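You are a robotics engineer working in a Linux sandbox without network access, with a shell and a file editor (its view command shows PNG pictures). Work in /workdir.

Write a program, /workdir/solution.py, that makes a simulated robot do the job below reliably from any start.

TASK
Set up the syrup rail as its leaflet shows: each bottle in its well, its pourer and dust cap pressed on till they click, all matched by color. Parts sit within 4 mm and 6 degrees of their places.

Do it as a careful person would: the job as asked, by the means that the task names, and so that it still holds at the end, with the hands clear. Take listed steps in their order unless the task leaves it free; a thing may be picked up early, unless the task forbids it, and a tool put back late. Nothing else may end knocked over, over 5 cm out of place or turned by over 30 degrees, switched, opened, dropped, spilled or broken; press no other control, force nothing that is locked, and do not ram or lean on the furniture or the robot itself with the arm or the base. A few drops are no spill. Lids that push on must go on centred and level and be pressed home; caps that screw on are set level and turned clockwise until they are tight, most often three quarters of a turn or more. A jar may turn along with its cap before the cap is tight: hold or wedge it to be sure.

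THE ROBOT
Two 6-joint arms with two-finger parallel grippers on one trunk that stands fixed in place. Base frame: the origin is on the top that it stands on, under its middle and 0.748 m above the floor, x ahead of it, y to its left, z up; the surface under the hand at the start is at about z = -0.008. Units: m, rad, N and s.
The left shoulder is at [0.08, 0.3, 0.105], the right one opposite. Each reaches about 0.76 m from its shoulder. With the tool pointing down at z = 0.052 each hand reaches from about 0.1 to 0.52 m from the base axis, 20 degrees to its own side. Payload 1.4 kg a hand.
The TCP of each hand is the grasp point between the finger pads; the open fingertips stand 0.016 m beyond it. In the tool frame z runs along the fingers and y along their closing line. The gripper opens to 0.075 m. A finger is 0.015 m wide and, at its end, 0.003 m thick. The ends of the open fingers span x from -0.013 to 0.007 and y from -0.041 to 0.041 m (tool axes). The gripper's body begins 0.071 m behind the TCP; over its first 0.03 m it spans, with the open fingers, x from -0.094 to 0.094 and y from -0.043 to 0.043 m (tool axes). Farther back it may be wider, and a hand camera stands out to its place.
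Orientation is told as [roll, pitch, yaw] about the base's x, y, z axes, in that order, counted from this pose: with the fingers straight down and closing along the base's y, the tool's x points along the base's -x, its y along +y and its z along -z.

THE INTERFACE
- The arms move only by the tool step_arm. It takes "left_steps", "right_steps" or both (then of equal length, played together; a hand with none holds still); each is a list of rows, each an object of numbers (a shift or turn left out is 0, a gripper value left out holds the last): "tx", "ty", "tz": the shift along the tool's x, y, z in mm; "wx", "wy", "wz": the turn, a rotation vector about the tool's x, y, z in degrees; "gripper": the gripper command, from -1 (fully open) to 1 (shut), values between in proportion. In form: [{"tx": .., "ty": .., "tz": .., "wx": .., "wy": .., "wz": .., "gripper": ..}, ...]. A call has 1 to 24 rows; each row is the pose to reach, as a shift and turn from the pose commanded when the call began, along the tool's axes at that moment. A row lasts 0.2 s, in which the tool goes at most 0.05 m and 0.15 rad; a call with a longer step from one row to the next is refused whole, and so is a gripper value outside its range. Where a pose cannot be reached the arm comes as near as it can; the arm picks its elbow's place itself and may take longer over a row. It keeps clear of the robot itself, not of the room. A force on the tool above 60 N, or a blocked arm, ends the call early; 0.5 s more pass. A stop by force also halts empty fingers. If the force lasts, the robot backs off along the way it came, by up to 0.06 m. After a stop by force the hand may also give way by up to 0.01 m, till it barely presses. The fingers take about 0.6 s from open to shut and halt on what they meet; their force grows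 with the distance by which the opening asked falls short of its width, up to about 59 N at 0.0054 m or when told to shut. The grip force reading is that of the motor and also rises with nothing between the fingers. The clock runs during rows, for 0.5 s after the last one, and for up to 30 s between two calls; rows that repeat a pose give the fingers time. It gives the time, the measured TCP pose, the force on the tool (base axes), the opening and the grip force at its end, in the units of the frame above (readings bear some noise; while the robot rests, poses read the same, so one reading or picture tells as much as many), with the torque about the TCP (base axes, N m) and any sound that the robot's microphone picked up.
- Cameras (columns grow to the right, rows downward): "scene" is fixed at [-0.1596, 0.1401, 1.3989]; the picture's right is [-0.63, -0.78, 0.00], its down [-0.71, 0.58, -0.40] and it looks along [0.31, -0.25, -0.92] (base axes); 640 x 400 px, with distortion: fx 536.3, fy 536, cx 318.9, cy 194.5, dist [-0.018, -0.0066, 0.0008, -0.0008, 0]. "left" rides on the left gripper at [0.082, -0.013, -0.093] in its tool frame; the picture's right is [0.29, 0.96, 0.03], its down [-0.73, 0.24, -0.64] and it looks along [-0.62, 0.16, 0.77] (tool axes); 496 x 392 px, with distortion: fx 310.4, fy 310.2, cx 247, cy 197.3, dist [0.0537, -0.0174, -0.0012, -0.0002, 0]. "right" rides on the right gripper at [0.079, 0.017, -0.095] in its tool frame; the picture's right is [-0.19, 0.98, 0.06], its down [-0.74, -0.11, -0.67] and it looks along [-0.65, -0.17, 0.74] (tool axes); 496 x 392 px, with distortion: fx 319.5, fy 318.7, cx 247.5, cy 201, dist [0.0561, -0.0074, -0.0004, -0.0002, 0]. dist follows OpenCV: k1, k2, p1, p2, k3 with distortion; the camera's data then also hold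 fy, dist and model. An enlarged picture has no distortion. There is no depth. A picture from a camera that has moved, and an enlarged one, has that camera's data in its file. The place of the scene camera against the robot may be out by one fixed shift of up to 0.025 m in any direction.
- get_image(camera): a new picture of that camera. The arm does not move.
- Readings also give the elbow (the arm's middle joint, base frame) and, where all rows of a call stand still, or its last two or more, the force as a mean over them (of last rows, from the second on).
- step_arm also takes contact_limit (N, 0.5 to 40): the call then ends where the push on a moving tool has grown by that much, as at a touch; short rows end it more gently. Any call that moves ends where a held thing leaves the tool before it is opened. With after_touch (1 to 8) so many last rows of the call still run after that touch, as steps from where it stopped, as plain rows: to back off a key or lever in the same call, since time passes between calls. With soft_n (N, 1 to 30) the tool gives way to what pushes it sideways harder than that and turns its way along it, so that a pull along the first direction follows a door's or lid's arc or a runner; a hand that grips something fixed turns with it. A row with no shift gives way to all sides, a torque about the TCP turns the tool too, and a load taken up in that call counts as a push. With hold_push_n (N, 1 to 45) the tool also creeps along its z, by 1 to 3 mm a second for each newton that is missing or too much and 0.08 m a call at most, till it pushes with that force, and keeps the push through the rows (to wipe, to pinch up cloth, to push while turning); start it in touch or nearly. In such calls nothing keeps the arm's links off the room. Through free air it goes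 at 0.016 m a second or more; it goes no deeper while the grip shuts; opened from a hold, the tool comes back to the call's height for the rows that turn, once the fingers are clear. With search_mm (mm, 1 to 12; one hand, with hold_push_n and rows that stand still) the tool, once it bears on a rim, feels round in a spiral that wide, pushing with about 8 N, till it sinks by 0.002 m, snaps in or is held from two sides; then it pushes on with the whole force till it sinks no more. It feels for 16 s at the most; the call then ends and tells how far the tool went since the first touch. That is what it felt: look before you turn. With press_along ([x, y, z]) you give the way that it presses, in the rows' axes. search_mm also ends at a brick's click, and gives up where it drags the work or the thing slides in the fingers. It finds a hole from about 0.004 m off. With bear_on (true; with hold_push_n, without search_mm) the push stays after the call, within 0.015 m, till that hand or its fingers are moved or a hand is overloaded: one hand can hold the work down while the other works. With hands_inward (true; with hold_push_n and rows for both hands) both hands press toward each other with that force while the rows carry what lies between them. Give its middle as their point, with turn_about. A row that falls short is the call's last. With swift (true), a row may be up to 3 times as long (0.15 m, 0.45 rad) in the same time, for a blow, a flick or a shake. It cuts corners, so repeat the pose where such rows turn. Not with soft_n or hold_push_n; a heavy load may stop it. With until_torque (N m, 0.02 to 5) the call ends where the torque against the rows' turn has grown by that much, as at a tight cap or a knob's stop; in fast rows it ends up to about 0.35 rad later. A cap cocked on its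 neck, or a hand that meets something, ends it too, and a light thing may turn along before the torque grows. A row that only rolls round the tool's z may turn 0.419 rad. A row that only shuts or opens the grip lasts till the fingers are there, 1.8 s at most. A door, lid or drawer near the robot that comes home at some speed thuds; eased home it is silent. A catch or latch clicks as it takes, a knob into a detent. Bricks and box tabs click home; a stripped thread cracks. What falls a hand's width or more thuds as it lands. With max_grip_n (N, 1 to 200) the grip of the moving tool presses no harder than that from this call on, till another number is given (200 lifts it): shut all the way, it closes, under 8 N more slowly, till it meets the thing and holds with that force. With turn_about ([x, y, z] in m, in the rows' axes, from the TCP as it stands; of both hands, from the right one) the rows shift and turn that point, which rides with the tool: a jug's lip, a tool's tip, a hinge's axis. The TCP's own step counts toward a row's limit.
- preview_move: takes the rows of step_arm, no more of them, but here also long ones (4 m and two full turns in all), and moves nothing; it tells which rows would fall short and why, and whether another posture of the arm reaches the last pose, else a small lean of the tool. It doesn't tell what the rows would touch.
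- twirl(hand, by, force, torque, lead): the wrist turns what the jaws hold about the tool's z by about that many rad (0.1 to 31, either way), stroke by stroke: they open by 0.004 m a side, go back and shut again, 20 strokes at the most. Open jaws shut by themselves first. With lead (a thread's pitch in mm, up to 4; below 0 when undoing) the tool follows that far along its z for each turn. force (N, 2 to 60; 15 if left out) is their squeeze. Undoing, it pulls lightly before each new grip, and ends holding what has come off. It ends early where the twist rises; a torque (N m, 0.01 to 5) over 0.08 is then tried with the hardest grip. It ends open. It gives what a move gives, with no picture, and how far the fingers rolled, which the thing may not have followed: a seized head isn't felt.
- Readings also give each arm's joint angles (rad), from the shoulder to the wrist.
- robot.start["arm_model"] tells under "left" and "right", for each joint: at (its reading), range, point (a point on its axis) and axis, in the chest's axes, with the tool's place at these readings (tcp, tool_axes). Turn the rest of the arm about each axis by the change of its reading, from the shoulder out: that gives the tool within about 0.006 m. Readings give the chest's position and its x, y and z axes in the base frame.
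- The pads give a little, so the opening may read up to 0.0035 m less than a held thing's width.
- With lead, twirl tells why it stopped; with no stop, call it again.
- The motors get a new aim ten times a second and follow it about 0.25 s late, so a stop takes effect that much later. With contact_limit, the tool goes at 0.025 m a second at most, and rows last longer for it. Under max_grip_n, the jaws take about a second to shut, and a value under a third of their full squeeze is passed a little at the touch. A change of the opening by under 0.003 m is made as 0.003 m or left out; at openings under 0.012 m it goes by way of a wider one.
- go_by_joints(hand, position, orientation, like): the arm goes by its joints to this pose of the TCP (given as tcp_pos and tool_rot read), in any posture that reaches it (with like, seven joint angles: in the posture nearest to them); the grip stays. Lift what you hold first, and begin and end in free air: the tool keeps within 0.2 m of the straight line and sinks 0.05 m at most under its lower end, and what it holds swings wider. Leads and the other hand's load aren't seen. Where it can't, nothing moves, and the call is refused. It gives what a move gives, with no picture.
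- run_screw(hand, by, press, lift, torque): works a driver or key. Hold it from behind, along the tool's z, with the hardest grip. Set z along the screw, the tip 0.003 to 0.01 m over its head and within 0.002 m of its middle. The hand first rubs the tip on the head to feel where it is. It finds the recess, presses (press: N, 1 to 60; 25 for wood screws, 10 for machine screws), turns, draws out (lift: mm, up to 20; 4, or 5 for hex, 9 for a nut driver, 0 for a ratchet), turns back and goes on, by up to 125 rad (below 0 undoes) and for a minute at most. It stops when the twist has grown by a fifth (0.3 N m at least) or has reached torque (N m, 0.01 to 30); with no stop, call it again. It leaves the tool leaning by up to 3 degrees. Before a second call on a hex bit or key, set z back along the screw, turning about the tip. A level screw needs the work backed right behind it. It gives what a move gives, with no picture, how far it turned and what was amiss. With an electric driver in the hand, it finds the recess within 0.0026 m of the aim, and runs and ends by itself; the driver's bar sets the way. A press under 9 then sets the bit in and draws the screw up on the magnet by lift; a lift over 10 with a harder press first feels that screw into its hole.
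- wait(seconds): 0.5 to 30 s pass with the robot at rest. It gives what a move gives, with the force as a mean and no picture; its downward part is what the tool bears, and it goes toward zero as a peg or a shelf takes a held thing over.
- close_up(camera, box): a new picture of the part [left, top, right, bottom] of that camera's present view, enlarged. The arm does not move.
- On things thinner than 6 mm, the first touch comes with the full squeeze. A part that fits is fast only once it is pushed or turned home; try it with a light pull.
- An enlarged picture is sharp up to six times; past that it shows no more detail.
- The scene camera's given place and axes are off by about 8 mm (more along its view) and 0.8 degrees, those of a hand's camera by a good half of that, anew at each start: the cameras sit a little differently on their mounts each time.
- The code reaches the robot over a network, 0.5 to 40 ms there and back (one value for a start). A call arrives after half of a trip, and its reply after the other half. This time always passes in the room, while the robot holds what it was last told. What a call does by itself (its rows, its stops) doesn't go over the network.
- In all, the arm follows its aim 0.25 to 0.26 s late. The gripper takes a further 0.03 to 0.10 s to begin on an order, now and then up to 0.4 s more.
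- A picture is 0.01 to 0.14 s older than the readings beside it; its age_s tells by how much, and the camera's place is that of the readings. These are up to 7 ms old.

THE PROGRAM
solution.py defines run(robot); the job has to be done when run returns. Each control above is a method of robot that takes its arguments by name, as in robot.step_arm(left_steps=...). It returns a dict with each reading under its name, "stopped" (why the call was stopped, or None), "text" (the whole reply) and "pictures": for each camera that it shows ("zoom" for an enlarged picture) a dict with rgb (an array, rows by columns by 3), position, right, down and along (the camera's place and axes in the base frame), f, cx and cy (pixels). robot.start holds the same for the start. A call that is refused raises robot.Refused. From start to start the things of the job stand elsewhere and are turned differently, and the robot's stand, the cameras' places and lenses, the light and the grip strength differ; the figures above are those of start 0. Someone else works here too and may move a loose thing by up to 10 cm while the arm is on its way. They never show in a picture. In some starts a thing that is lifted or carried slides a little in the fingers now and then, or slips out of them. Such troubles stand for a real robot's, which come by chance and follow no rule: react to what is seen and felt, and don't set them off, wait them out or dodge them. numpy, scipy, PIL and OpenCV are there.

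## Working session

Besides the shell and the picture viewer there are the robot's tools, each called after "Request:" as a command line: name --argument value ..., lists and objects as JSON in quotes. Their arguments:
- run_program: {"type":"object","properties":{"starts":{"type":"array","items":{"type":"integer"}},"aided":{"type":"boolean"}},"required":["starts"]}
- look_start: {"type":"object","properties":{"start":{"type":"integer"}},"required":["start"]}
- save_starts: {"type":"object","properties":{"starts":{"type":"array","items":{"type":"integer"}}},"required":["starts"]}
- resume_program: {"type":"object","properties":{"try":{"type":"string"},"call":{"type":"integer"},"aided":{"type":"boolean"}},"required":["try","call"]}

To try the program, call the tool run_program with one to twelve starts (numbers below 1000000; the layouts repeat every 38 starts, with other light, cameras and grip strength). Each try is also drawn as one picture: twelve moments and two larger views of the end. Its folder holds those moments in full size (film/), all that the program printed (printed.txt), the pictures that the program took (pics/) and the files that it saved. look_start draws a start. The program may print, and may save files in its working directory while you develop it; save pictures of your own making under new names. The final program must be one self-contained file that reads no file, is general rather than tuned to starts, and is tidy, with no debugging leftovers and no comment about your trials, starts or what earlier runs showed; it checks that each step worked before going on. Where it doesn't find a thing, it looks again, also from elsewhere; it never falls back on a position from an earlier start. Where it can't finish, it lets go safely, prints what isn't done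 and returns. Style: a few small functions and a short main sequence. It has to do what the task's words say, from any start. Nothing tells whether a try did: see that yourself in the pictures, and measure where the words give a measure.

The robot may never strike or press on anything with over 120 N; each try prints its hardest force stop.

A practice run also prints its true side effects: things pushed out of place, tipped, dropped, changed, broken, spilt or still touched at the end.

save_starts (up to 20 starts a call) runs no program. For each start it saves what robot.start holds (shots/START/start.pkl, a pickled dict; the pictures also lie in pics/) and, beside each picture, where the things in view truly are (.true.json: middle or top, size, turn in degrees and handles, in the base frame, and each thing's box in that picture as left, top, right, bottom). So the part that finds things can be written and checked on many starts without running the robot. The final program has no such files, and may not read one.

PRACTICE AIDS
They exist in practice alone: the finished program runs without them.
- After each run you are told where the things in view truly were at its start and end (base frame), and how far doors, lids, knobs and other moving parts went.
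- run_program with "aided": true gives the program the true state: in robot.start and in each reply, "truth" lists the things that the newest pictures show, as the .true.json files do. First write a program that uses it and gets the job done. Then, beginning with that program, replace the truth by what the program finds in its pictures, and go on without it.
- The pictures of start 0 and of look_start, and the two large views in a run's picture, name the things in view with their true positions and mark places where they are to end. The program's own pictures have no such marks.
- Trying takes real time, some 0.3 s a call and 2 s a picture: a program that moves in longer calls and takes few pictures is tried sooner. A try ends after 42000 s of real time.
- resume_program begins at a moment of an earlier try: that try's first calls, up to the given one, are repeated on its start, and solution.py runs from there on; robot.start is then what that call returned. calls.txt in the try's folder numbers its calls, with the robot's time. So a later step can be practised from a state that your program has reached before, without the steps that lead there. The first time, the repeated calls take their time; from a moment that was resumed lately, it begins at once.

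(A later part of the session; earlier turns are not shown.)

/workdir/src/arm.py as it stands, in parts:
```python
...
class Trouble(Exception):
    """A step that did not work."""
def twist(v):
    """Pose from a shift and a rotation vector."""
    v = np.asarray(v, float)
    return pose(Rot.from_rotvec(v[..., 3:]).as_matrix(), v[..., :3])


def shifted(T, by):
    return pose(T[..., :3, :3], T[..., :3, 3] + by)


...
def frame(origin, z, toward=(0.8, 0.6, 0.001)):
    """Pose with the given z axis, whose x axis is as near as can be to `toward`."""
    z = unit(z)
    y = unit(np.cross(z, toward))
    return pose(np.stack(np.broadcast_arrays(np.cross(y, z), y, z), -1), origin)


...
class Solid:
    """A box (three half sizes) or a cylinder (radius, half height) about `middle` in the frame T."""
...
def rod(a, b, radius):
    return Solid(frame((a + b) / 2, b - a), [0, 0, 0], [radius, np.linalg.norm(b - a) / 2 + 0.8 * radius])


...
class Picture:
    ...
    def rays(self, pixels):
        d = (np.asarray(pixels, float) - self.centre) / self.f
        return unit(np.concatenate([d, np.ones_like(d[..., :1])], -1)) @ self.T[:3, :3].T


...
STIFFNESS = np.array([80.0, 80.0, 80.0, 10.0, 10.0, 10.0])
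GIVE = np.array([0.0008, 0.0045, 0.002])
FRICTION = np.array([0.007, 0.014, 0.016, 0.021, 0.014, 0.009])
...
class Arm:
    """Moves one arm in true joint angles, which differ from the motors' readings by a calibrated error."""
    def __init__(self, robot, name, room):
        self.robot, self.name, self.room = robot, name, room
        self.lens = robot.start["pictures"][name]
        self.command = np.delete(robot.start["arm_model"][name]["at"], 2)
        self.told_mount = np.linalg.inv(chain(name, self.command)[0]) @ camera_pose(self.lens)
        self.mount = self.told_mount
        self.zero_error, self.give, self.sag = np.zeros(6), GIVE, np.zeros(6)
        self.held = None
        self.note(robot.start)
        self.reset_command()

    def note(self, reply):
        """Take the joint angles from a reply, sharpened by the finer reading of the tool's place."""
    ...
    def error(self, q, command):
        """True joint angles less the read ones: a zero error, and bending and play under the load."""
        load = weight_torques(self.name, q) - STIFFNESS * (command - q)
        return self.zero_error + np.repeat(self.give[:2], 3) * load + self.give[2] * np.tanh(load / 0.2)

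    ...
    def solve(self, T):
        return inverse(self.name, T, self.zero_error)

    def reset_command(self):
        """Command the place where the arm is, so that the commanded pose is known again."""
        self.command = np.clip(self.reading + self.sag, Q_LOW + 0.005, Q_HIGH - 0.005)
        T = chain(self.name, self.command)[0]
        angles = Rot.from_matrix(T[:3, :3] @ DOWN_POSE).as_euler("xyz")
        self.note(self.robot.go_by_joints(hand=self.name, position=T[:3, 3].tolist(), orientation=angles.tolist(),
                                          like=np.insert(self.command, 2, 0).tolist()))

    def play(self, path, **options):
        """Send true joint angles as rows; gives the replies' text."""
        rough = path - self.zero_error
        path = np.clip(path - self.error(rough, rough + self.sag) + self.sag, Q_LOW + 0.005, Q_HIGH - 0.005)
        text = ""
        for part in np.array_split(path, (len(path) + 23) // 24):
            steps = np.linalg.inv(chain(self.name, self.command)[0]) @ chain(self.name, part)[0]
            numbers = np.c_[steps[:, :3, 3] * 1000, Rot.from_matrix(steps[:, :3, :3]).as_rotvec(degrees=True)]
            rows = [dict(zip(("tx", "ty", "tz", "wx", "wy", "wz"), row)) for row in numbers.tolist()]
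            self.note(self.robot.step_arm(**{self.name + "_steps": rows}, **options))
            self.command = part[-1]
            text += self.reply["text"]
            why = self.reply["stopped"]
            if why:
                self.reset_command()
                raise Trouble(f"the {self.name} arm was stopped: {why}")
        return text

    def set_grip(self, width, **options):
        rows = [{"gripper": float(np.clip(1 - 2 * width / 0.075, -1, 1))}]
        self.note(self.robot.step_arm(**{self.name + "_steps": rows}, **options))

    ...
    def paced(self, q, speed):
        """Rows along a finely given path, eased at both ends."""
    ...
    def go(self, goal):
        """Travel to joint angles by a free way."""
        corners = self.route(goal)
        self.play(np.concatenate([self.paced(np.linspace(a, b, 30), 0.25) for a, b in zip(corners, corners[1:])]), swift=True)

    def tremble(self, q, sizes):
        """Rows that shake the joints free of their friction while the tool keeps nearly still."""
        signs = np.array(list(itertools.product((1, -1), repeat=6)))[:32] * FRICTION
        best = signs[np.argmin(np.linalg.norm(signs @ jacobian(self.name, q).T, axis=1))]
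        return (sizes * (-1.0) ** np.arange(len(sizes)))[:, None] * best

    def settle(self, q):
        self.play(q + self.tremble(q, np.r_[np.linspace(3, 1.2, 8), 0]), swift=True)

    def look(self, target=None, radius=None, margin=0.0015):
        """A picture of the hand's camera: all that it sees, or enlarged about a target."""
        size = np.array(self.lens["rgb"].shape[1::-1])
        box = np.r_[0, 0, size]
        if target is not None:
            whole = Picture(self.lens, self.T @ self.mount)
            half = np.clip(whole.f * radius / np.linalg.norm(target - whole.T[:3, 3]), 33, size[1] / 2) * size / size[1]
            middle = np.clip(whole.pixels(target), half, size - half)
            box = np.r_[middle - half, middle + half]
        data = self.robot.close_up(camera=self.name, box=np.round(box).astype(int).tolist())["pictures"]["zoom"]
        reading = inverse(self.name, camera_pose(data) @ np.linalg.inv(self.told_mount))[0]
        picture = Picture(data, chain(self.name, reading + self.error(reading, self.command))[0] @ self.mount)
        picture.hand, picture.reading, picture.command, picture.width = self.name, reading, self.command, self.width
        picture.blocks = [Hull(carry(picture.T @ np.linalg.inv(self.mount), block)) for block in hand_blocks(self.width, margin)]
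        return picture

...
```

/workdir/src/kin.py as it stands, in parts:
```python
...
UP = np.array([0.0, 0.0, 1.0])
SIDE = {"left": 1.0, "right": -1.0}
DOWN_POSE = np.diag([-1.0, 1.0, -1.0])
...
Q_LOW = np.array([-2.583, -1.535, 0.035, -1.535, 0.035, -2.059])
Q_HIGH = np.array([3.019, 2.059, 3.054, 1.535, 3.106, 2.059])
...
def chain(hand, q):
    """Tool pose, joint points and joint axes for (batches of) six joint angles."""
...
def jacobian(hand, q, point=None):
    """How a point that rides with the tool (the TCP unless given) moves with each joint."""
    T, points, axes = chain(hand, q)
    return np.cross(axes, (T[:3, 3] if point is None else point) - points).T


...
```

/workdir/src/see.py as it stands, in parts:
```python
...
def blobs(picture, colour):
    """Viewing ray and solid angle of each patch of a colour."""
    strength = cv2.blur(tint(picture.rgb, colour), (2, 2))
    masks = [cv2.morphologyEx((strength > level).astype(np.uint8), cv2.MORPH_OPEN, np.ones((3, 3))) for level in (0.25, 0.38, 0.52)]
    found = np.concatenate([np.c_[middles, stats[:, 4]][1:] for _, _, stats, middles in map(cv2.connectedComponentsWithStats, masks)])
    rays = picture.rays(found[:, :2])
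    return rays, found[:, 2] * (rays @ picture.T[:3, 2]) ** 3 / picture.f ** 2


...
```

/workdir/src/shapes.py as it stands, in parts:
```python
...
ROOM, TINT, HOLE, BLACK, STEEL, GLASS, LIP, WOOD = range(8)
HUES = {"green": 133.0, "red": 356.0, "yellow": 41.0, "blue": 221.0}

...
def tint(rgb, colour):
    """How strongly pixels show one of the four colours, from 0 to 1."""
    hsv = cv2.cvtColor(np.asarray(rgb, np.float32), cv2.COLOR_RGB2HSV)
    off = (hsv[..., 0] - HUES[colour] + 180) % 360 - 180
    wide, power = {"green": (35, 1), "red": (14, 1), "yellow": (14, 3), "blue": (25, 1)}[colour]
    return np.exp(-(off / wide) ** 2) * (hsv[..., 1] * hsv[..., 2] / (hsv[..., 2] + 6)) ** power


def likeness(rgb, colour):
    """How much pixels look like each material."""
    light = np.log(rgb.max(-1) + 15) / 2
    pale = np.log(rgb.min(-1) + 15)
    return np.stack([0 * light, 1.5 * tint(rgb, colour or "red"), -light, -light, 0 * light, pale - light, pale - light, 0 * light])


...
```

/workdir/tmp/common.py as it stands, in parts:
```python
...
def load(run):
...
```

View /workdir/tmp/a.png

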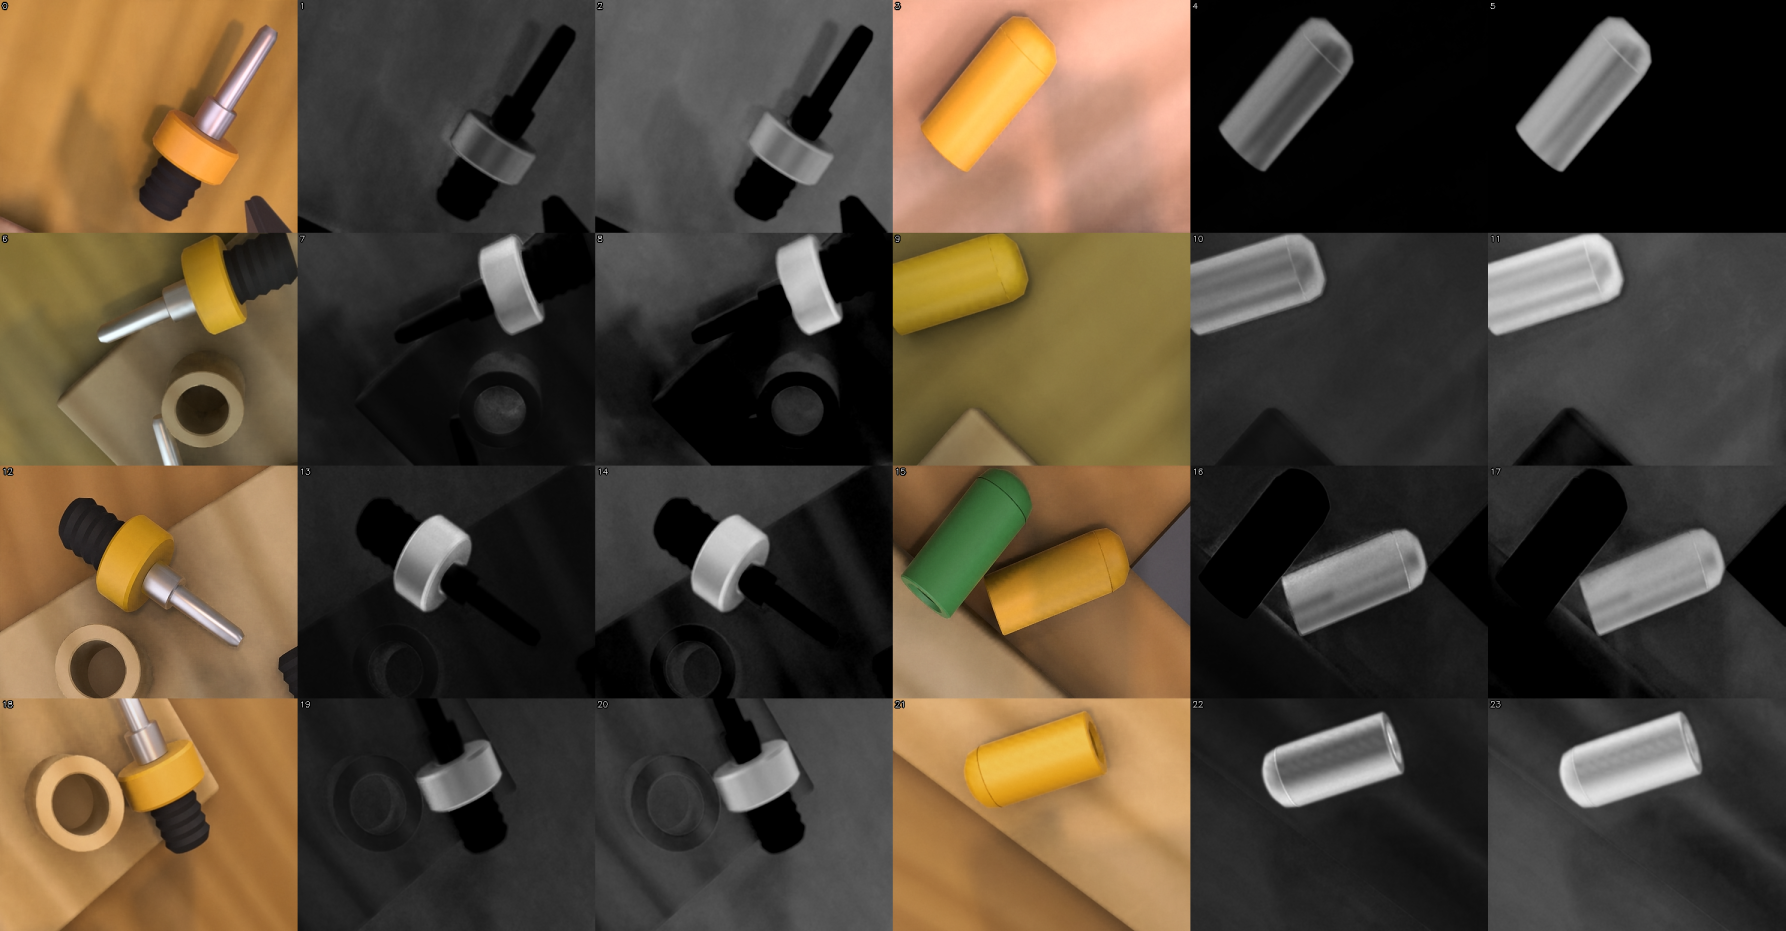

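```bash
cd /workdir && python3 - <<'EOF'
s=open('src/shapes.py').read()
a=s.index("    hsv = cv2"); b=s.index("def likeness")
s=s[:a]+'''    r, g, b = np.moveaxis(np.asarray(rgb, np.float32), -1, 0)
    if colour == "yellow":
        return (2.4 * (np.minimum(g, 0.8 * r) - 1.3 * b) / (r + 200)).clip(0)
    main, rest, gain = {"red": (r, 1.6 * g, 1.5), "green": (g, 1.05 * np.maximum(r, b), 2.3),
                        "blue": (b, 1.1 * np.maximum(r, g), 2.2)}[colour]
    return (gain * (main - rest) / (main + 100)).clip(0)


'''+s[b:]
s=s.replace('HUES = {"green": 133.0, "red": 356.0, "yellow": 41.0, "blue": 221.0}','COLOURS = ("green", "red", "yellow", "blue")')
open('src/shapes.py','w').write(s)
s=open('src/see.py').read()
a=s.index("    strength = cv2"); b=s.index("    rays = picture.rays(found")
s=s[:a]+'''    strength = cv2.GaussianBlur(tint(picture.rgb, colour), (0, 0), 1)
    contrast = cv2.morphologyEx(strength, cv2.MORPH_GRADIENT, np.ones((5, 5)))
    found = np.zeros((0, 3))
    for level in np.arange(0.2, 0.6, 0.05):
        mask = cv2.morphologyEx((strength > level).astype(np.uint8), cv2.MORPH_OPEN, np.ones((3, 3)))
        count, labels, stats, middles = cv2.connectedComponentsWithStats(mask)
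        rim = mask > cv2.erode(mask, np.ones((3, 3)))
        crisp = np.bincount(labels[rim], np.minimum(contrast[rim], 0.2) - 0.1, count) > 0
        found = np.r_[found, np.c_[middles, stats[:, 4]][crisp]]
'''+s[b:]
open('src/see.py','w').write(s)
EOF
sed -i 's/HUES/COLOURS/g' tmp/common.py tmp/s1.py
cat > src/exp7.py <<'EOF'

class Room:
    def solids(s,arm,skip): return [Solid(np.eye(4),[0,0,-.5],[2,2,.45])]
def run(robot):
    np.set_printoptions(precision=1,suppress=True,linewidth=200)
    a=Arm(robot,'left',Room())
    a.set_grip(0)
    t=np.radians(50)
    T=frame([.5,.36,.06],[np.sin(t),0.1,-np.cos(t)],[0,1,0])
    a.play(a.paced(np.linspace(a.q,a.solve(shifted(T,[0,0,.08]))[0],20),.15),swift=True)
    q=a.solve(shifted(T,np.linspace(.08,-.085,40)[:,None]*UP))[0]
    a.play(a.paced(q,.05))
    a.note(robot.wait(seconds=1)); q0=a.q; J=jacobian('left',q0); p0=a.T[:3,3]; print(p0*1000,a.reply['left_force'])
    last=0
    for F in (3,8,15,22,30,38,45,30,15,0):
        try: txt=a.play(q0+np.linspace(last,F,5)[1:,None]*(J.T@-UP)/STIFFNESS,swift=True)
        except Exception as e: print('EXC',e); break
        last=F
        print(F,'t',a.reply['time_s'],'dp',(a.T[:3,3]-p0)*1000,'dq',(a.q-q0)*1000,a.reply['left_force'],[l for l in txt.split('\n') if not l.startswith(('left_','right_','chest','time'))])
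EOF
cat src/kin.py src/arm.py src/exp7.py > solution.py
```

```text
(no output)
```

Request:
run_program --starts '[17]' --aided true

```text
start 17: the program ran to its end; ended at 17 s after 11 calls; force stops 0; side effects: none; picture: runs/013_start17/film.png
truly, at the start (base frame, m): syrup rail middle [0.331, -0.167, 0.019], turned -91.0 degrees; mint bottle middle [0.438, -0.092, 0.018], turned -177.0 degrees; grenadine bottle middle [0.179, 0.168, 0.018], turned -82.0 degrees; honey bottle middle [0.307, 0.042, 0.068], turned -84.0 degrees; curacao bottle middle [0.533, 0.155, 0.02], turned -89.0 degrees; green pourer middle [0.407, -0.575, 0.011], turned 122.0 degrees; green dust cap middle [0.218, -0.603, 0.012], turned -3.0 degrees; red pourer middle [0.392, -0.402, 0.011], turned -43.0 degrees; red dust cap middle [0.208, -0.45, 0.012], turned 29.0 degrees; yellow pourer middle [0.4, -0.652, 0.011], turned 173.0 degrees; yellow dust cap middle [0.215, -0.402, 0.012], turned 24.0 degrees; blue pourer middle [0.452, -0.465, 0.014], turned 168.0 degrees; blue dust cap middle [0.224, -0.558, 0.012], turned 53.0 degrees; pourer board middle [0.287, -0.509, 0.011], turned -90.0 degrees; syrup bottle board middle [0.353, 0.089, 0.005], turned -90.0 degrees; folded green t-shirt middle [0.088, -0.837, 0.007]
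truly, at the end (base frame, m): syrup rail middle [0.331, -0.167, 0.019], turned -91.0 degrees; mint bottle middle [0.438, -0.092, 0.018], turned -177.0 degrees; grenadine bottle middle [0.179, 0.168, 0.018], turned -82.0 degrees; honey bottle middle [0.307, 0.042, 0.068], turned -84.0 degrees; curacao bottle middle [0.533, 0.155, 0.02], turned -89.0 degrees; green pourer middle [0.407, -0.575, 0.011], turned 122.0 degrees; green dust cap middle [0.218, -0.603, 0.012], turned -3.0 degrees; red pourer middle [0.392, -0.402, 0.011], turned -43.0 degrees; red dust cap middle [0.208, -0.45, 0.012], turned 29.0 degrees; yellow pourer middle [0.4, -0.652, 0.011], turned 173.0 degrees; yellow dust cap middle [0.215, -0.402, 0.012], turned 24.0 degrees; blue pourer middle [0.452, -0.465, 0.014], turned 168.0 degrees; blue dust cap middle [0.224, -0.558, 0.012], turned 53.0 degrees; pourer board middle [0.287, -0.509, 0.011], turned -90.0 degrees; syrup bottle board middle [0.353, 0.089, 0.005], turned -90.0 degrees; folded green t-shirt middle [0.088, -0.837, 0.007]
[506.3 356.4 -12.9] [-0.5, 0.2, 1.6]
3 t 11.1 dp [ 0.2 -1.1 -0. ] dq [ 1.7  0.1  0.2 -0.9 -2.   0.8] [1.6, -0.7, 1.5] ["left joints allow a turn about the tool's z of: [0.349, -3.665]"]
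8 t 12.4 dp [ 1.  -2.2  0.8] dq [ 4.3 -0.3 -0.2 -5.2 -1.8  8.7] [2.1, 2.0, 6.6] ["left joints allow a turn about the tool's z of: [0.349, -3.665]"]
15 t 13.7 dp [ 1.7 -0.5  1.3] dq [ 0.9 -0.3 -6.4  0.8 -0.6 21.5] [2.0, 1.0, 13.9] ["left joints allow a turn about the tool's z of: [0.524, -3.665]"]
22 t 15.0 dp [-0.8 -1.9 -2.8] dq [ 1.7  3.  -0.7  0.1 -6.9 42.1] [0.5, 2.1, 20.1] ["left joints allow a turn about the tool's z of: [0.524, -3.84]"]
EXC the left arm was stopped: stopped in row 4 (left hand): the arm was blocked (hand on something outside); the commanded pose is now the measured one
```

```bash
cd /workdir && cat > src/exp7.py <<'EOF'

class Room:
    def solids(s,arm,skip): return [Solid(np.eye(4),[0,0,-.5],[2,2,.45])]
def run(robot):
    np.set_printoptions(precision=1,suppress=True,linewidth=200)
    a=Arm(robot,'left',Room())
    a.set_grip(0)
    for tilt,tow,x,opt,n in((50,[0,1,0],.5,dict(swift=True),4),(50,[0,1,0],.5,{},4),(50,[0,1,0],.5,{},1),(28,[-1,0,0],.45,{},4),(0,[-1,0,0],.35,{},4),(40,[0,1,0],.55,{},4)):
        t=np.radians(tilt)
        T=frame([x,.36,.06],[np.sin(t),0.13*np.sin(t),-np.cos(t)],tow)
        a.play(a.paced(np.linspace(a.q,a.solve(shifted(T,[0,0,.06]))[0],20),.15),swift=True)
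        q=a.solve(shifted(T,np.linspace(.06,-.085,40)[:,None]*UP))[0]
        a.play(a.paced(q,.05))
        a.note(robot.wait(seconds=1)); q0=a.q; J=jacobian('left',q0); p0=a.T[:3,3]; print('==',tilt,opt,n,q0*1000)
        last=0
        for F in (8,15,*range(20,50,2)):
            dq=F*(J.T@-UP)/STIFFNESS
            try: txt=a.play(q0+np.linspace(last,F,(n if F>20 else 4)+1)[1:,None]*(J.T@-UP)/STIFFNESS,**opt)
            except Exception as e: print('EXC',F,dq*1000,(chain('left',q0+dq)[0][:3,3]-p0)*1000,str(e)[:200]); break
            last=F
            msg=(F,'t',a.reply['time_s'],'dp',(a.T[:3,3]-p0)*1000,'dq',(a.q-q0)*1000,a.reply['left_force'],dq*1000)
        else: a.play(q0+np.linspace(last,0,12)[1:,None]*(J.T@-UP)/STIFFNESS,**opt)
        print(*msg)
        a.play(a.paced(q[::-1],.1))
EOF
cat src/kin.py src/arm.py src/exp7.py > solution.py
```

```text
(no output)
```

Request:
run_program --starts '[17]' --aided true

```text
start 17: the program ran to its end; ended at 149 s after 95 calls; force stops 0; side effects: none; picture: runs/014_start17/film.png
truly, at the start (base frame, m): syrup rail middle [0.331, -0.167, 0.019], turned -91.0 degrees; mint bottle middle [0.438, -0.092, 0.018], turned -177.0 degrees; grenadine bottle middle [0.179, 0.168, 0.018], turned -82.0 degrees; honey bottle middle [0.307, 0.042, 0.068], turned -84.0 degrees; curacao bottle middle [0.533, 0.155, 0.02], turned -89.0 degrees; green pourer middle [0.407, -0.575, 0.011], turned 122.0 degrees; green dust cap middle [0.218, -0.603, 0.012], turned -3.0 degrees; red pourer middle [0.392, -0.402, 0.011], turned -43.0 degrees; red dust cap middle [0.208, -0.45, 0.012], turned 29.0 degrees; yellow pourer middle [0.4, -0.652, 0.011], turned 173.0 degrees; yellow dust cap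 middle [0.215, -0.402, 0.012], turned 24.0 degrees; blue pourer middle [0.452, -0.465, 0.014], turned 168.0 degrees; blue dust cap middle [0.224, -0.558, 0.012], turned 53.0 degrees; pourer board middle [0.287, -0.509, 0.011], turned -90.0 degrees; syrup bottle board middle [0.353, 0.089, 0.005], turned -90.0 degrees; folded green t-shirt middle [0.088, -0.837, 0.007]
truly, at the end (base frame, m): syrup rail middle [0.331, -0.167, 0.019], turned -91.0 degrees; mint bottle middle [0.438, -0.092, 0.018], turned -177.0 degrees; grenadine bottle middle [0.179, 0.168, 0.018], turned -82.0 degrees; honey bottle middle [0.307, 0.042, 0.068], turned -84.0 degrees; curacao bottle middle [0.533, 0.155, 0.02], turned -89.0 degrees; green pourer middle [0.407, -0.575, 0.011], turned 122.0 degrees; green dust cap middle [0.218, -0.603, 0.012], turned -3.0 degrees; red pourer middle [0.392, -0.402, 0.011], turned -43.0 degrees; red dust cap middle [0.208, -0.45, 0.012], turned 29.0 degrees; yellow pourer middle [0.4, -0.652, 0.011], turned 173.0 degrees; yellow dust cap middle [0.215, -0.402, 0.012], turned 24.0 degrees; blue pourer middle [0.452, -0.465, 0.014], turned 168.0 degrees; blue dust cap middle [0.224, -0.558, 0.012], turned 53.0 degrees; pourer board middle [0.287, -0.509, 0.011], turned -90.0 degrees; folded green t-shirt middle [0.088, -0.837, 0.007]; folded green t-shirt middle [0.082, -0.843, 0.026]
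== 50 {'swift': True} 4 [    8.8   416.6  2400.4  -578.   1667.3 -1561.8]
EXC 28 [   0.   149.2  111.8  516.2 -103.7   96.8] [-183.9  -15.6 -139.4] the left arm was stopped: stopped in row 4 (left hand): the arm was blocked (hand on something outside); the commanded pose is now the measured one
26 t 17.4 dp [-1.1 -0.9 -3.6] dq [ -5.    2.5  -0.8   0.7 -18.8  56.3] [1.1, 1.8, 24.1] [  0.  138.5 103.8 479.3 -96.3  89.9]
== 50 {} 4 [   -1.5   417.1  2399.1  -573.1  1661.  -1564.1]
EXC 28 [   0.   149.2  111.7  515.5 -102.5   96.4] [-184.1  -17.3 -138.8] the left arm was stopped: stopped in row 4 (left hand): the arm was blocked (hand on something outside); the commanded pose is now the measured one
26 t 36.5 dp [-0.9 -1.3 -3.9] dq [ -6.9   2.5  -1.1   1.1 -26.2  58.8] [0.1, 1.4, 23.6] [  0.  138.5 103.8 478.7 -95.2  89.5]
== 50 {} 1 [   -5.2   419.8  2399.3  -575.1  1665.1 -1564.1]
EXC 28 [   0.   149.1  111.4  514.6 -103.8   96.4] [-183.7  -18.2 -138.5] the left arm was stopped: stopped in row 1 (left hand): the arm was blocked (hand on something outside); the commanded pose is now the measured one
26 t 53.9 dp [-0.9 -1.1 -3.9] dq [ -7.1   2.3  -1.3   1.1 -25.7  63.2] [1.2, 1.9, 24.5] [  0.  138.4 103.5 477.8 -96.4  89.5]
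== 28 {} 4 [-131.7  342.5 2044.5  248.8 1576.8 -163. ]
48 t 88.0 dp [-66.6  -7.6 -49.4] dq [-16.5  89.   48.3 146.4 -23.4   7.7] [11.2, 6.1, 28.5] [  0.  227.2 174.  376.3 -34.2  17.7]
== 0 {} 4 [-168.7  388.7 1944.3  787.6 1566.2 -164.4]
48 t 122.0 dp [-11.6  -3.8 -47.8] dq [   1.6  108.    74.8 -135.6   -9.    -4.1] [0.4, 2.3, 13.9] [   0.   168.2  108.2 -184.1  -30.9   -0.2]
== 40 {} 4 [  -15.1   526.6  2020.1  -119.9  1639.8 -1564.9]
EXC 30 [   0.   178.   128.2  465.  -125.4   86.6] [-193.8  -23.9 -138.4] the left arm was stopped: stopped in row 4 (left hand): the arm was blocked (hand on something outside); the commanded pose is now the measured one
28 t 143.9 dp [ -8.9  -1.5 -12.5] dq [-15.3   6.    2.2  32.7 -52.7  67. ] [1.5, 3.2, 25.6] [   0.   166.1  119.7  434.  -117.    80.8]
```

View /workdir/runs/014_start17/film.png

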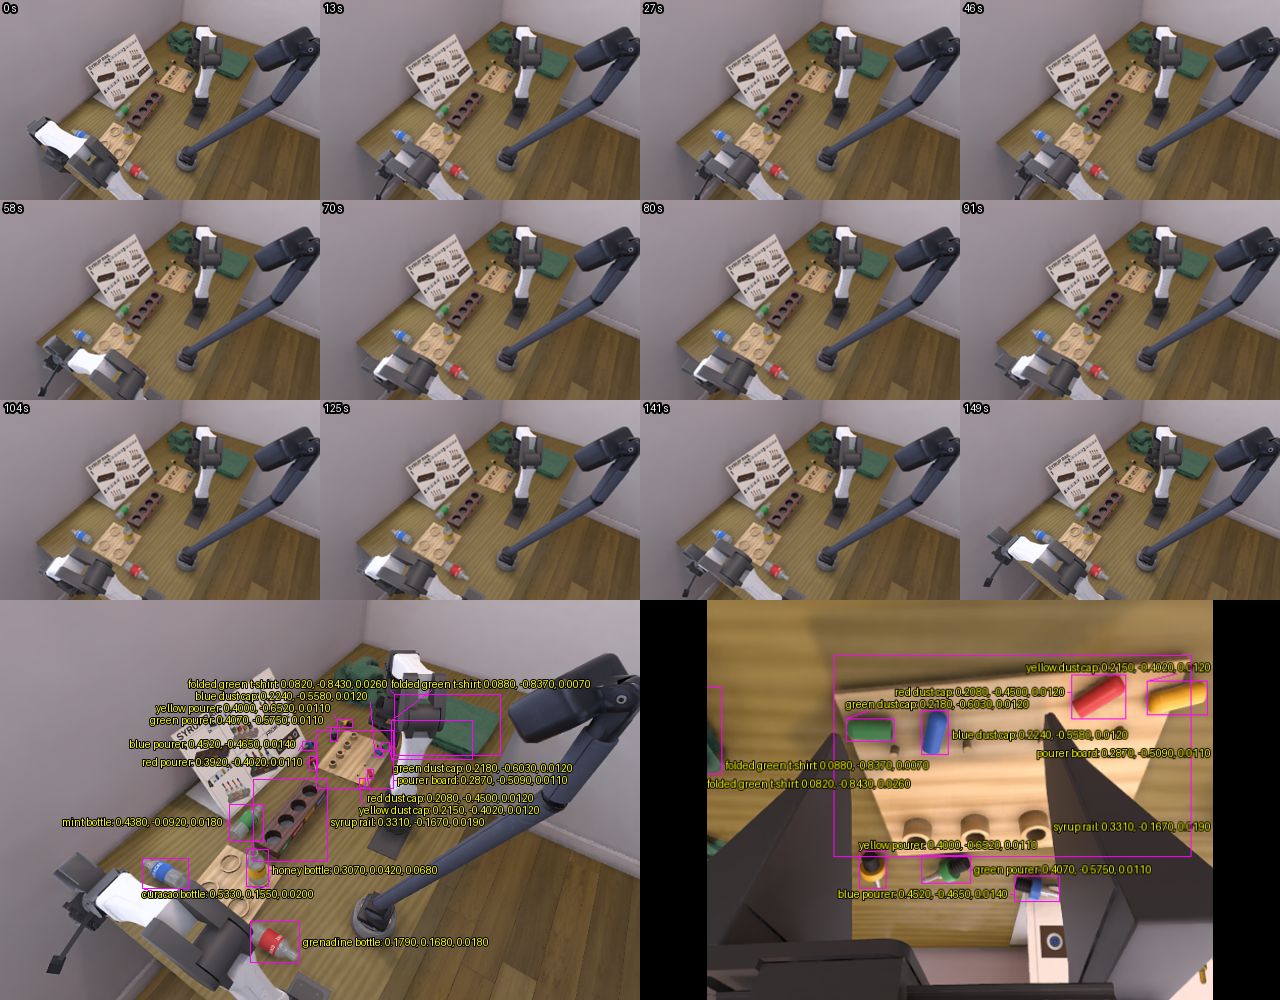

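```bash
cd /workdir
cat > src/exp8.py <<'EOF'

import pickle
class Room:
    def __init__(s):
        s.arms={}
        lean=twist([0.39,0,0,0,0.52,0])
        s.fixed=[Solid(np.eye(4),[.6,0,0],[.52,1.5,.15]),Solid(lean,[.2,0,0],[.2,.55,.30]),Solid(np.eye(4),[.75,0,0],[.2,.55,.26]),rod(np.zeros(3),np.array([-.1,0,.6]),.05),Solid(np.eye(4),[0,0,-.5],[2,2,.55])]
    def solids(s,arm,skip): return s.fixed+[x for a in s.arms.values() if a is not arm for x in a.solids()]
def run(robot):
    room=Room()
    for h in SIDE: room.arms[h]=Arm(robot,h,room)
    A=room.arms
    park=np.array([-0.5,-0.6,1.9,1.0,1.57,0])
    for a in A.values():
        Tt=a.T@twist([0,0,0,0,-.3,0]); q=a.solve(shifted(Tt,[-.01,0,.09]))[0]
        a.play(a.paced(np.linspace(a.q,q,20),.15),swift=True)
    for a in A.values(): a.go(park)
    a=A['right']; log=[]
    room.fixed[0]=Solid(np.eye(4),[.6,.6,0],[.52,.75,.15])
    for p,tilt,yaw in(([.38,-.3,.24],70,0),([.36,-.45,.22],60,-.9),([.3,-.35,.12],15,0),([.3,-.5,.13],25,-.5)):
        t=np.radians(tilt); T=frame(p,[np.sin(t)*np.cos(yaw),np.sin(t)*np.sin(yaw),-np.cos(t)],-UP); q,m=a.solve(T); a.sag=np.zeros(6); a.go(q)
        for mode in('ff1','ff.7','d1.3','d2','ff.5d1.5'):
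            for dist,n in((.012,6),(.04,10)):
                errs=[]
                for it in range(3):
                    a.settle(q); errs.append(a.T[:3,3]-p)
                    if np.linalg.norm(errs[-1])<.0008: break
                    a.sag=a.sag+.7*(q-a.q)
                q0=a.q
                path=a.solve(shifted(T,-np.linspace(0,dist,n+1)[:,None]*UP))[0]; ff=FRICTION*np.tanh(np.diff(path,axis=0)/.001); path=path[1:]
                k,am={'ff1':(1,0),'ff.7':(.7,0),'d1.3':(0,1.3),'d2':(0,2),'ff.5d1.5':(.5,1.5)}[mode]
                rows=path+k*ff+a.tremble(q,np.full(n,am))
                if am: rows=np.r_[rows,path[-1]+a.tremble(q,np.r_[am,am*.8,0])]
                a.play(rows,swift=True)
                log.append(dict(tilt=tilt,mode=mode,dist=dist,errs=errs,dq0=q0-q,dq=a.q-path[-1],dp=a.T[:3,3]-p+dist*UP,sag=a.sag,sign=ff[-1]/FRICTION))
                a.play(np.r_[path[::-3],[q]])
    pickle.dump(log,open('log.pkl','wb'))
EOF
cat src/kin.py src/arm.py src/exp8.py > solution.py
```

```text
(no output)
```

Request:
run_program --starts '[17,6]' --aided true

```text
start 17: the program ran to its end; ended at 370 s after 178 calls; force stops 0; side effects: none; picture: runs/015_start17/film.png
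truly, at the start (base frame, m): syrup rail middle [0.331, -0.167, 0.019], turned -91.0 degrees; mint bottle middle [0.438, -0.092, 0.018], turned -177.0 degrees; grenadine bottle middle [0.179, 0.168, 0.018], turned -82.0 degrees; honey bottle middle [0.307, 0.042, 0.068], turned -84.0 degrees; curacao bottle middle [0.533, 0.155, 0.02], turned -89.0 degrees; green pourer middle [0.407, -0.575, 0.011], turned 122.0 degrees; green dust cap middle [0.218, -0.603, 0.012], turned -3.0 degrees; red pourer middle [0.392, -0.402, 0.011], turned -43.0 degrees; red dust cap middle [0.208, -0.45, 0.012], turned 29.0 degrees; yellow pourer middle [0.4, -0.652, 0.011], turned 173.0 degrees; yellow dust cap middle [0.215, -0.402, 0.012], turned 24.0 degrees; blue pourer middle [0.452, -0.465, 0.014], turned 168.0 degrees; blue dust cap middle [0.224, -0.558, 0.012], turned 53.0 degrees; pourer board middle [0.287, -0.509, 0.011], turned -90.0 degrees; syrup bottle board middle [0.353, 0.089, 0.005], turned -90.0 degrees; folded green t-shirt middle [0.088, -0.837, 0.007]
truly, at the end (base frame, m): syrup rail middle [0.331, -0.167, 0.019], turned -91.0 degrees; mint bottle middle [0.438, -0.092, 0.018], turned -177.0 degrees; grenadine bottle middle [0.179, 0.168, 0.018], turned -82.0 degrees; honey bottle middle [0.307, 0.042, 0.068], turned -84.0 degrees; curacao bottle middle [0.533, 0.155, 0.02], turned -89.0 degrees; green pourer middle [0.407, -0.575, 0.011], turned 122.0 degrees; green dust cap middle [0.218, -0.603, 0.012], turned -3.0 degrees; red pourer middle [0.392, -0.402, 0.011], turned -43.0 degrees; red dust cap middle [0.208, -0.45, 0.012], turned 29.0 degrees; yellow pourer middle [0.4, -0.652, 0.011], turned 173.0 degrees; yellow dust cap middle [0.215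, -0.402, 0.012], turned 24.0 degrees; blue pourer middle [0.452, -0.465, 0.014], turned 168.0 degrees; blue dust cap middle [0.224, -0.558, 0.012], turned 53.0 degrees; pourer board middle [0.287, -0.509, 0.011], turned -90.0 degrees; syrup rail leaflet middle [0.573, -0.288, 0.127], turned -95.0 degrees; folded green t-shirt middle [0.088, -0.837, 0.007]

start 6: the program ran to its end; ended at 369 s after 178 calls; force stops 0; side effects: none; picture: runs/015_start6/film.png
truly, at the start (base frame, m): syrup rail middle [0.335, 0.078, 0.017], turned 178.0 degrees; mint bottle middle [0.293, 0.202, 0.073], turned -164.0 degrees; grenadine bottle middle [0.234, 0.45, 0.016], turned -165.0 degrees; honey bottle middle [0.399, 0.213, 0.073], turned 145.0 degrees; curacao bottle middle [0.434, 0.349, 0.073], turned 156.0 degrees; green pourer middle [0.491, -0.363, 0.016], turned -36.0 degrees; green dust cap middle [0.31, -0.338, 0.009], turned -167.0 degrees; red pourer middle [0.374, -0.251, 0.016], turned 41.0 degrees; yellow pourer middle [0.502, -0.427, 0.016], turned -7.0 degrees; yellow dust cap middle [0.252, -0.297, 0.006], turned 179.0 degrees; blue pourer middle [0.481, -0.305, 0.019], turned -104.0 degrees; blue dust cap middle [0.258, -0.371, 0.0], turned -174.0 degrees; syrup bottle board middle [0.34, 0.26, 0.001], turned -84.0 degrees; pourer board middle [0.382, -0.352, 0.008], turned -77.0 degrees; syrup rail leaflet middle [0.608, -0.006, 0.116], turned -85.0 degrees; green t-shirt middle [0.591, -0.674, 0.034], its own corners (two of the hem, then the upper outer ends) [[0.452, -0.643, -0.006], [0.59, -0.656, -0.006], [0.513, -0.758, -0.005], [0.515, -0.602, -0.006]], the middle of its top edge [0.731, -0.67, 0.002], 13% lying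 open
truly, at the end (base frame, m): syrup rail middle [0.335, 0.078, 0.017], turned 178.0 degrees; mint bottle middle [0.293, 0.202, 0.073], turned -164.0 degrees; grenadine bottle middle [0.234, 0.45, 0.016], turned -165.0 degrees; honey bottle middle [0.399, 0.213, 0.073], turned 145.0 degrees; curacao bottle middle [0.434, 0.349, 0.073], turned 156.0 degrees; green pourer middle [0.491, -0.363, 0.016], turned -36.0 degrees; green dust cap middle [0.31, -0.338, 0.009], turned -167.0 degrees; red pourer middle [0.374, -0.251, 0.016], turned 41.0 degrees; red dust cap middle [0.28, -0.435, 0.005], turned -137.0 degrees; yellow pourer middle [0.502, -0.427, 0.016], turned -7.0 degrees; yellow dust cap middle [0.252, -0.297, 0.006], turned 179.0 degrees; blue pourer middle [0.481, -0.305, 0.019], turned -104.0 degrees; blue dust cap middle [0.258, -0.371, 0.0], turned -174.0 degrees; pourer board middle [0.382, -0.352, 0.008], turned -77.0 degrees; folded green t-shirt middle [0.189, -0.678, 0.021]; folded green t-shirt middle [0.194, -0.671, 0.002]
```

```bash
cd /workdir && python3 - <<'EOF'
import pickle,numpy as np,glob
np.set_printoptions(precision=1,suppress=True,linewidth=200)
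L=[e for f in sorted(glob.glob('runs/015*/log.pkl')) for e in pickle.load(open(f,'rb'))]
for m in('ff1','ff.7','d1.3','d2','ff.5d1.5'):
    for d in(.012,.04):
        E=[e for e in L if e['mode']==m and e['dist']==d]
        dp=np.array([e['dp'] for e in E])*1000
        print(m,d,'lat',np.linalg.norm(dp[:,:2],axis=1),'z',dp[:,2],'lead',np.mean([e['dq']*e['sign'] for e in E],0)*1000)
for i in range(0,len(L),10):
    print(L[i]['tilt'],'sag',L[i+9]['sag']*1000,' '.join('/'.join('%.1f'%(np.linalg.norm(x)*1000) for x in e['errs']) for e in L[i:i+10]),L[i]['errs'][0]*1000, np.abs([e['dq0'] for e in L[i:i+10]]).mean(0)*1000)
EOF
```

```text
ff1 0.012 lat [0.3 1.9 2.8 2.9 1.9 1.3 3.  3.7] z [-0.1  1.2  2.2  4.5 -0.1 -0.4  1.7  3.6] lead [ 0.  -1.3 -3.8  5.2  0.   0. ]
ff1 0.04 lat [0.8 0.7 2.3 1.6 1.1 1.2 2.9 2.5] z [ 0.6 -0.8  1.9  1.2  1.   0.7  2.2  1.5] lead [0.  0.9 0.1 4.6 0.  0. ]
ff.7 0.012 lat [0.3 0.4 3.3 1.6 0.8 0.9 2.4 2.4] z [ 0.9  0.3  4.2  3.2  0.2 -0.6  0.8  3.9] lead [ 0.  -1.1 -5.6 -0.3  0.   0. ]
ff.7 0.04 lat [0.5 0.5 2.5 1.1 1.1 0.4 2.3 2.9] z [ 0.  -1.7  3.3  4.6 -0.3  2.3  3.2  3.8] lead [ 0.  -1.4 -6.4 -4.1  0.   0. ]
d1.3 0.012 lat [0.3 1.1 1.2 1.4 0.2 0.6 3.5 1.7] z [1.8 2.  4.6 5.3 0.6 1.3 5.3 4.6] lead [  0.   -1.1 -13.2  -9.3   0.    0. ]
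d1.3 0.04 lat [0.3 0.7 2.1 0.4 0.8 0.9 2.1 1.5] z [ 0.   1.2  4.8  4.  -0.1  0.8  4.9  6.2] lead [ 0.  -2.4 -9.4 -9.2  0.   0. ]
d2 0.012 lat [0.6 0.6 2.5 2.3 0.5 0.7 2.3 2.1] z [1.8 1.5 3.6 5.6 1.5 0.2 3.2 4.7] lead [ 0.   0.6 -8.7 -4.5  0.   0. ]
d2 0.04 lat [1.2 0.6 2.9 0.7 1.1 0.6 0.6 1.5] z [0.6 0.4 4.9 5.1 1.3 1.  3.1 3.2] lead [ 0.  -0.4 -8.8 -8.   0.   0. ]
ff.5d1.5 0.012 lat [0.4 0.5 2.7 2.2 1.  0.4 3.8 2.1] z [ 1.9  0.   2.3  4.8 -0.2  0.1  4.   5.5] lead [ 0.   0.2 -7.6 -2.7  0.   0. ]
ff.5d1.5 0.04 lat [1.2 0.7 2.5 2.3 0.8 1.3 3.9 1.9] z [2.6 2.  3.5 5.4 2.1 1.6 3.4 4.3] lead [ 0.   0.7 -9.4 -6.3  0.   0. ]
70 sag [-3.1  1.4  1.1 -7.6 -4.3  0.2] 1.3/1.5/0.4 1.3/1.3/2.0 2.3/0.7 0.8/1.4/0.9 1.4/0.6 2.0/1.4/0.5 2.1/1.3/0.7 1.5/1.1/1.0 0.9/0.5 1.0/1.7/1.9 [-1.2 -0.  -0.5] [1.9 1.3 1.5 3.1 2.3 1.3]
60 sag [-3.  -3.7  3.9 -7.2 -1.4  2.8] 1.2/1.5/1.1 1.2/1.7/1.6 0.4 0.9/0.6 2.1/1.9/1.6 1.0/0.2 0.5 1.7/0.5 0.7 0.8/0.5 [ 0.7  0.5 -0.8] [1.8 1.5 2.1 2.5 1.6 1.2]
15 sag [-0.6  1.6 -9.   0.2 -0.4 -2.6] 2.9/1.9/0.9 0.4 0.9/1.1/0.6 0.9/0.3 1.6/0.8 1.6/0.8/0.8 1.1/1.0/1.2 0.5 1.3/1.4/0.6 0.9/0.7 [-2.1 -0.5 -1.8] [1.5 1.3 1.  1.1 0.7 1.2]
25 sag [-0.8 -0.5 -8.3  2.5  0.8 -4.6] 3.9/1.5/0.6 1.4/0.3 0.3 0.5 1.3/1.2/1.2 1.5/0.4 2.8/1.1/1.3 0.5 0.2 0.4 [-0.5  3.1 -2.4] [1.1 1.7 1.8 1.4 1.4 1.1]
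70 sag [ 3.6 -2.5 -0.1 -3.1 -2.5  1.6] 1.4/0.8 1.4/1.7/1.6 1.3/2.5/0.4 1.2/0.7 1.0/1.0/0.9 1.6/1.4/1.1 0.9/1.7/1.7 1.6/0.8/1.1 0.6 3.3/0.9/2.4 [-1.1 -0.4  0.7] [2.4 2.1 1.4 0.9 1.6 1.5]
60 sag [ 0.6 -6.7  1.7 -0.9 -1.7  3.8] 2.1/0.7 1.3/0.7 1.0/0.4 0.8/1.2/0.5 0.5 1.1/1.3/1.0 1.2/0.5 0.4 0.8 0.4 [ 0.9  1.  -1.6] [1.3 1.1 1.1 1.5 2.  1.6]
15 sag [ 0.9  1.4 -5.3 -2.2 -2.6 -0.6] 2.4/2.5/1.2 0.7 2.0/1.4/1.8 0.7 1.0/0.8/0.6 1.7/0.9/0.7 0.8 0.7 0.9/1.0/0.4 0.6 [-0.2 -2.4 -0. ] [2.  1.1 1.8 1.9 0.8 1.1]
25 sag [-1.3  1.9 -2.8  0.3 -3.3 -2.7] 2.7/1.3/0.7 0.5 0.9/1.2/1.2 1.5/1.2/1.3 2.2/1.0/0.3 0.7 0.5 0.8/1.4/2.2 2.4/1.5/1.3 1.7/1.0/1.3 [-2.1  0.7 -1.6] [1.8 1.  1.5 1.6 2.  1.3]
```

```bash
cd /workdir && python3 - <<'EOF'
s=open('src/arm.py').read()
a=s.index("    def reset_command"); b=s.index("    def set_grip")
s=s[:a]+'''    def reset_command(self):
        """Command the place where the arm is, so that the commanded pose is known again."""
        self.command = np.clip(self.reading, Q_LOW + 0.005, Q_HIGH - 0.005)
        T = chain(self.name, self.command)[0]
        angles = Rot.from_matrix(T[:3, :3] @ DOWN_POSE).as_euler("xyz")
        self.note(self.robot.go_by_joints(hand=self.name, position=T[:3, 3].tolist(), orientation=angles.tolist(),
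                                          like=np.insert(self.command, 2, 0).tolist()))

    def play(self, path, lead):
        """Send true joint angles as rows, with the motors' aims ahead of them by `lead`; gives the replies' text."""
        rough = path - self.zero_error
        aims = np.clip(path - self.error(rough, rough + lead) + lead, Q_LOW + 0.005, Q_HIGH - 0.005)
        text = ""
        for part in np.array_split(aims, (len(aims) + 23) // 24):
            steps = np.linalg.inv(chain(self.name, self.command)[0]) @ chain(self.name, part)[0]
            numbers = np.c_[steps[:, :3, 3] * 1000, Rot.from_matrix(steps[:, :3, :3]).as_rotvec(degrees=True)]
            rows = [dict(zip(("tx", "ty", "tz", "wx", "wy", "wz"), row)) for row in numbers.tolist()]
            self.note(self.robot.step_arm(**{self.name + "_steps": rows}, swift=True))
            self.command = part[-1]
            text += self.reply["text"]
            why = self.reply["stopped"]
            if why:
                self.reset_command()
                raise Trouble(f"the {self.name} arm was stopped: {why}")
        return text

'''+s[b:]
a=s.index("    def tremble"); b=s.index("    def look")
s=s[:a]+'''    def feel_friction(self):
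        """Rock the joints, with the tool nearly still, to learn how far each aim must lead to move its joint either way."""
        q, middle = self.q, self.drag.mean(0)
        sways = np.array(list(itertools.product((1, -1), repeat=6))) * (FRICTION + 0.014)
        sway = sways[np.argmin(np.linalg.norm(np.sign(sways) @ jacobian(self.name, q).T, axis=1))]
        leads = []
        for lead in (middle + sway, middle - sway):
            self.play(np.tile(q, (3, 1)), lead)
            leads.append(self.command - self.reading)
        self.drag = np.sort(leads, 0)

    def creep(self, path, free=True):
        """Follow joint angles exactly, leading each joint by its friction, which is learnt anew in free air."""
        forward = np.diff(np.r_[[self.q], path], axis=0) > 0
        rows = np.r_[np.arange(len(path)), -1, -1]
        text = self.play(np.r_[[self.q], path[rows]], np.where(forward[np.r_[0, rows]], self.drag[1], self.drag[0]))
        if free:
            self.drag[forward[-1] * 1, np.arange(6)] = self.command - self.reading
        return text

    def glide(self, T, speed=0.025, free=True):
        """Creep to a pose in a straight line."""
        step = np.linalg.inv(self.T) @ T
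        way = np.r_[step[:3, 3], Rot.from_matrix(step[:3, :3]).as_rotvec()]
        q, margin = self.solve(self.T @ twist(np.linspace(0 * way, way, 20)))
        if margin.min() < -0.03:
            raise Trouble(f"the {self.name} arm cannot reach")
        return self.creep(self.paced(q, speed), free)

'''+s[b:]
s=s.replace("self.zero_error, self.give, self.sag = np.zeros(6), GIVE, np.zeros(6)","self.zero_error, self.give, self.drag = np.zeros(6), GIVE, np.outer([-1, 1], FRICTION)")
s=s.replace("zip(corners, corners[1:])]), swift=True)","zip(corners, corners[1:])]), 0.0)")
open('src/arm.py','w').write(s)
s=open('src/exp8.py').read()
a=s.index("a.sag=np.zeros(6); a.go(q)")
s=s[:a]+'''a.go(q)
        a.note(robot.wait(seconds=.5)); a.feel_friction(); print('==',tilt,(a.drag*1000).round().tolist())
        for d in([0,0,0],[0,0,0],[2,-1,0],[2,-1,0],[2,-1,-12],[2,-1,0],[-1,1,0],[-1,1,0],[-1,1,-40],[-1,1,-40],[0,0,0],[0,0,0]):
            d=np.array(d)/1000; Tt=shifted(T,d); a.glide(Tt)
            print(d*1000,((a.T[:3,3]-p-d)*1000).round(1),((a.q-a.solve(Tt)[0])*1000).round())
        print((a.drag*1000).round().tolist(),a.reply['time_s'])
    print(' '*3000)
'''
open('src/exp8.py','w').write(s)
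EOF
cat src/kin.py src/arm.py src/exp8.py > solution.py
```

```text
(no output)
```

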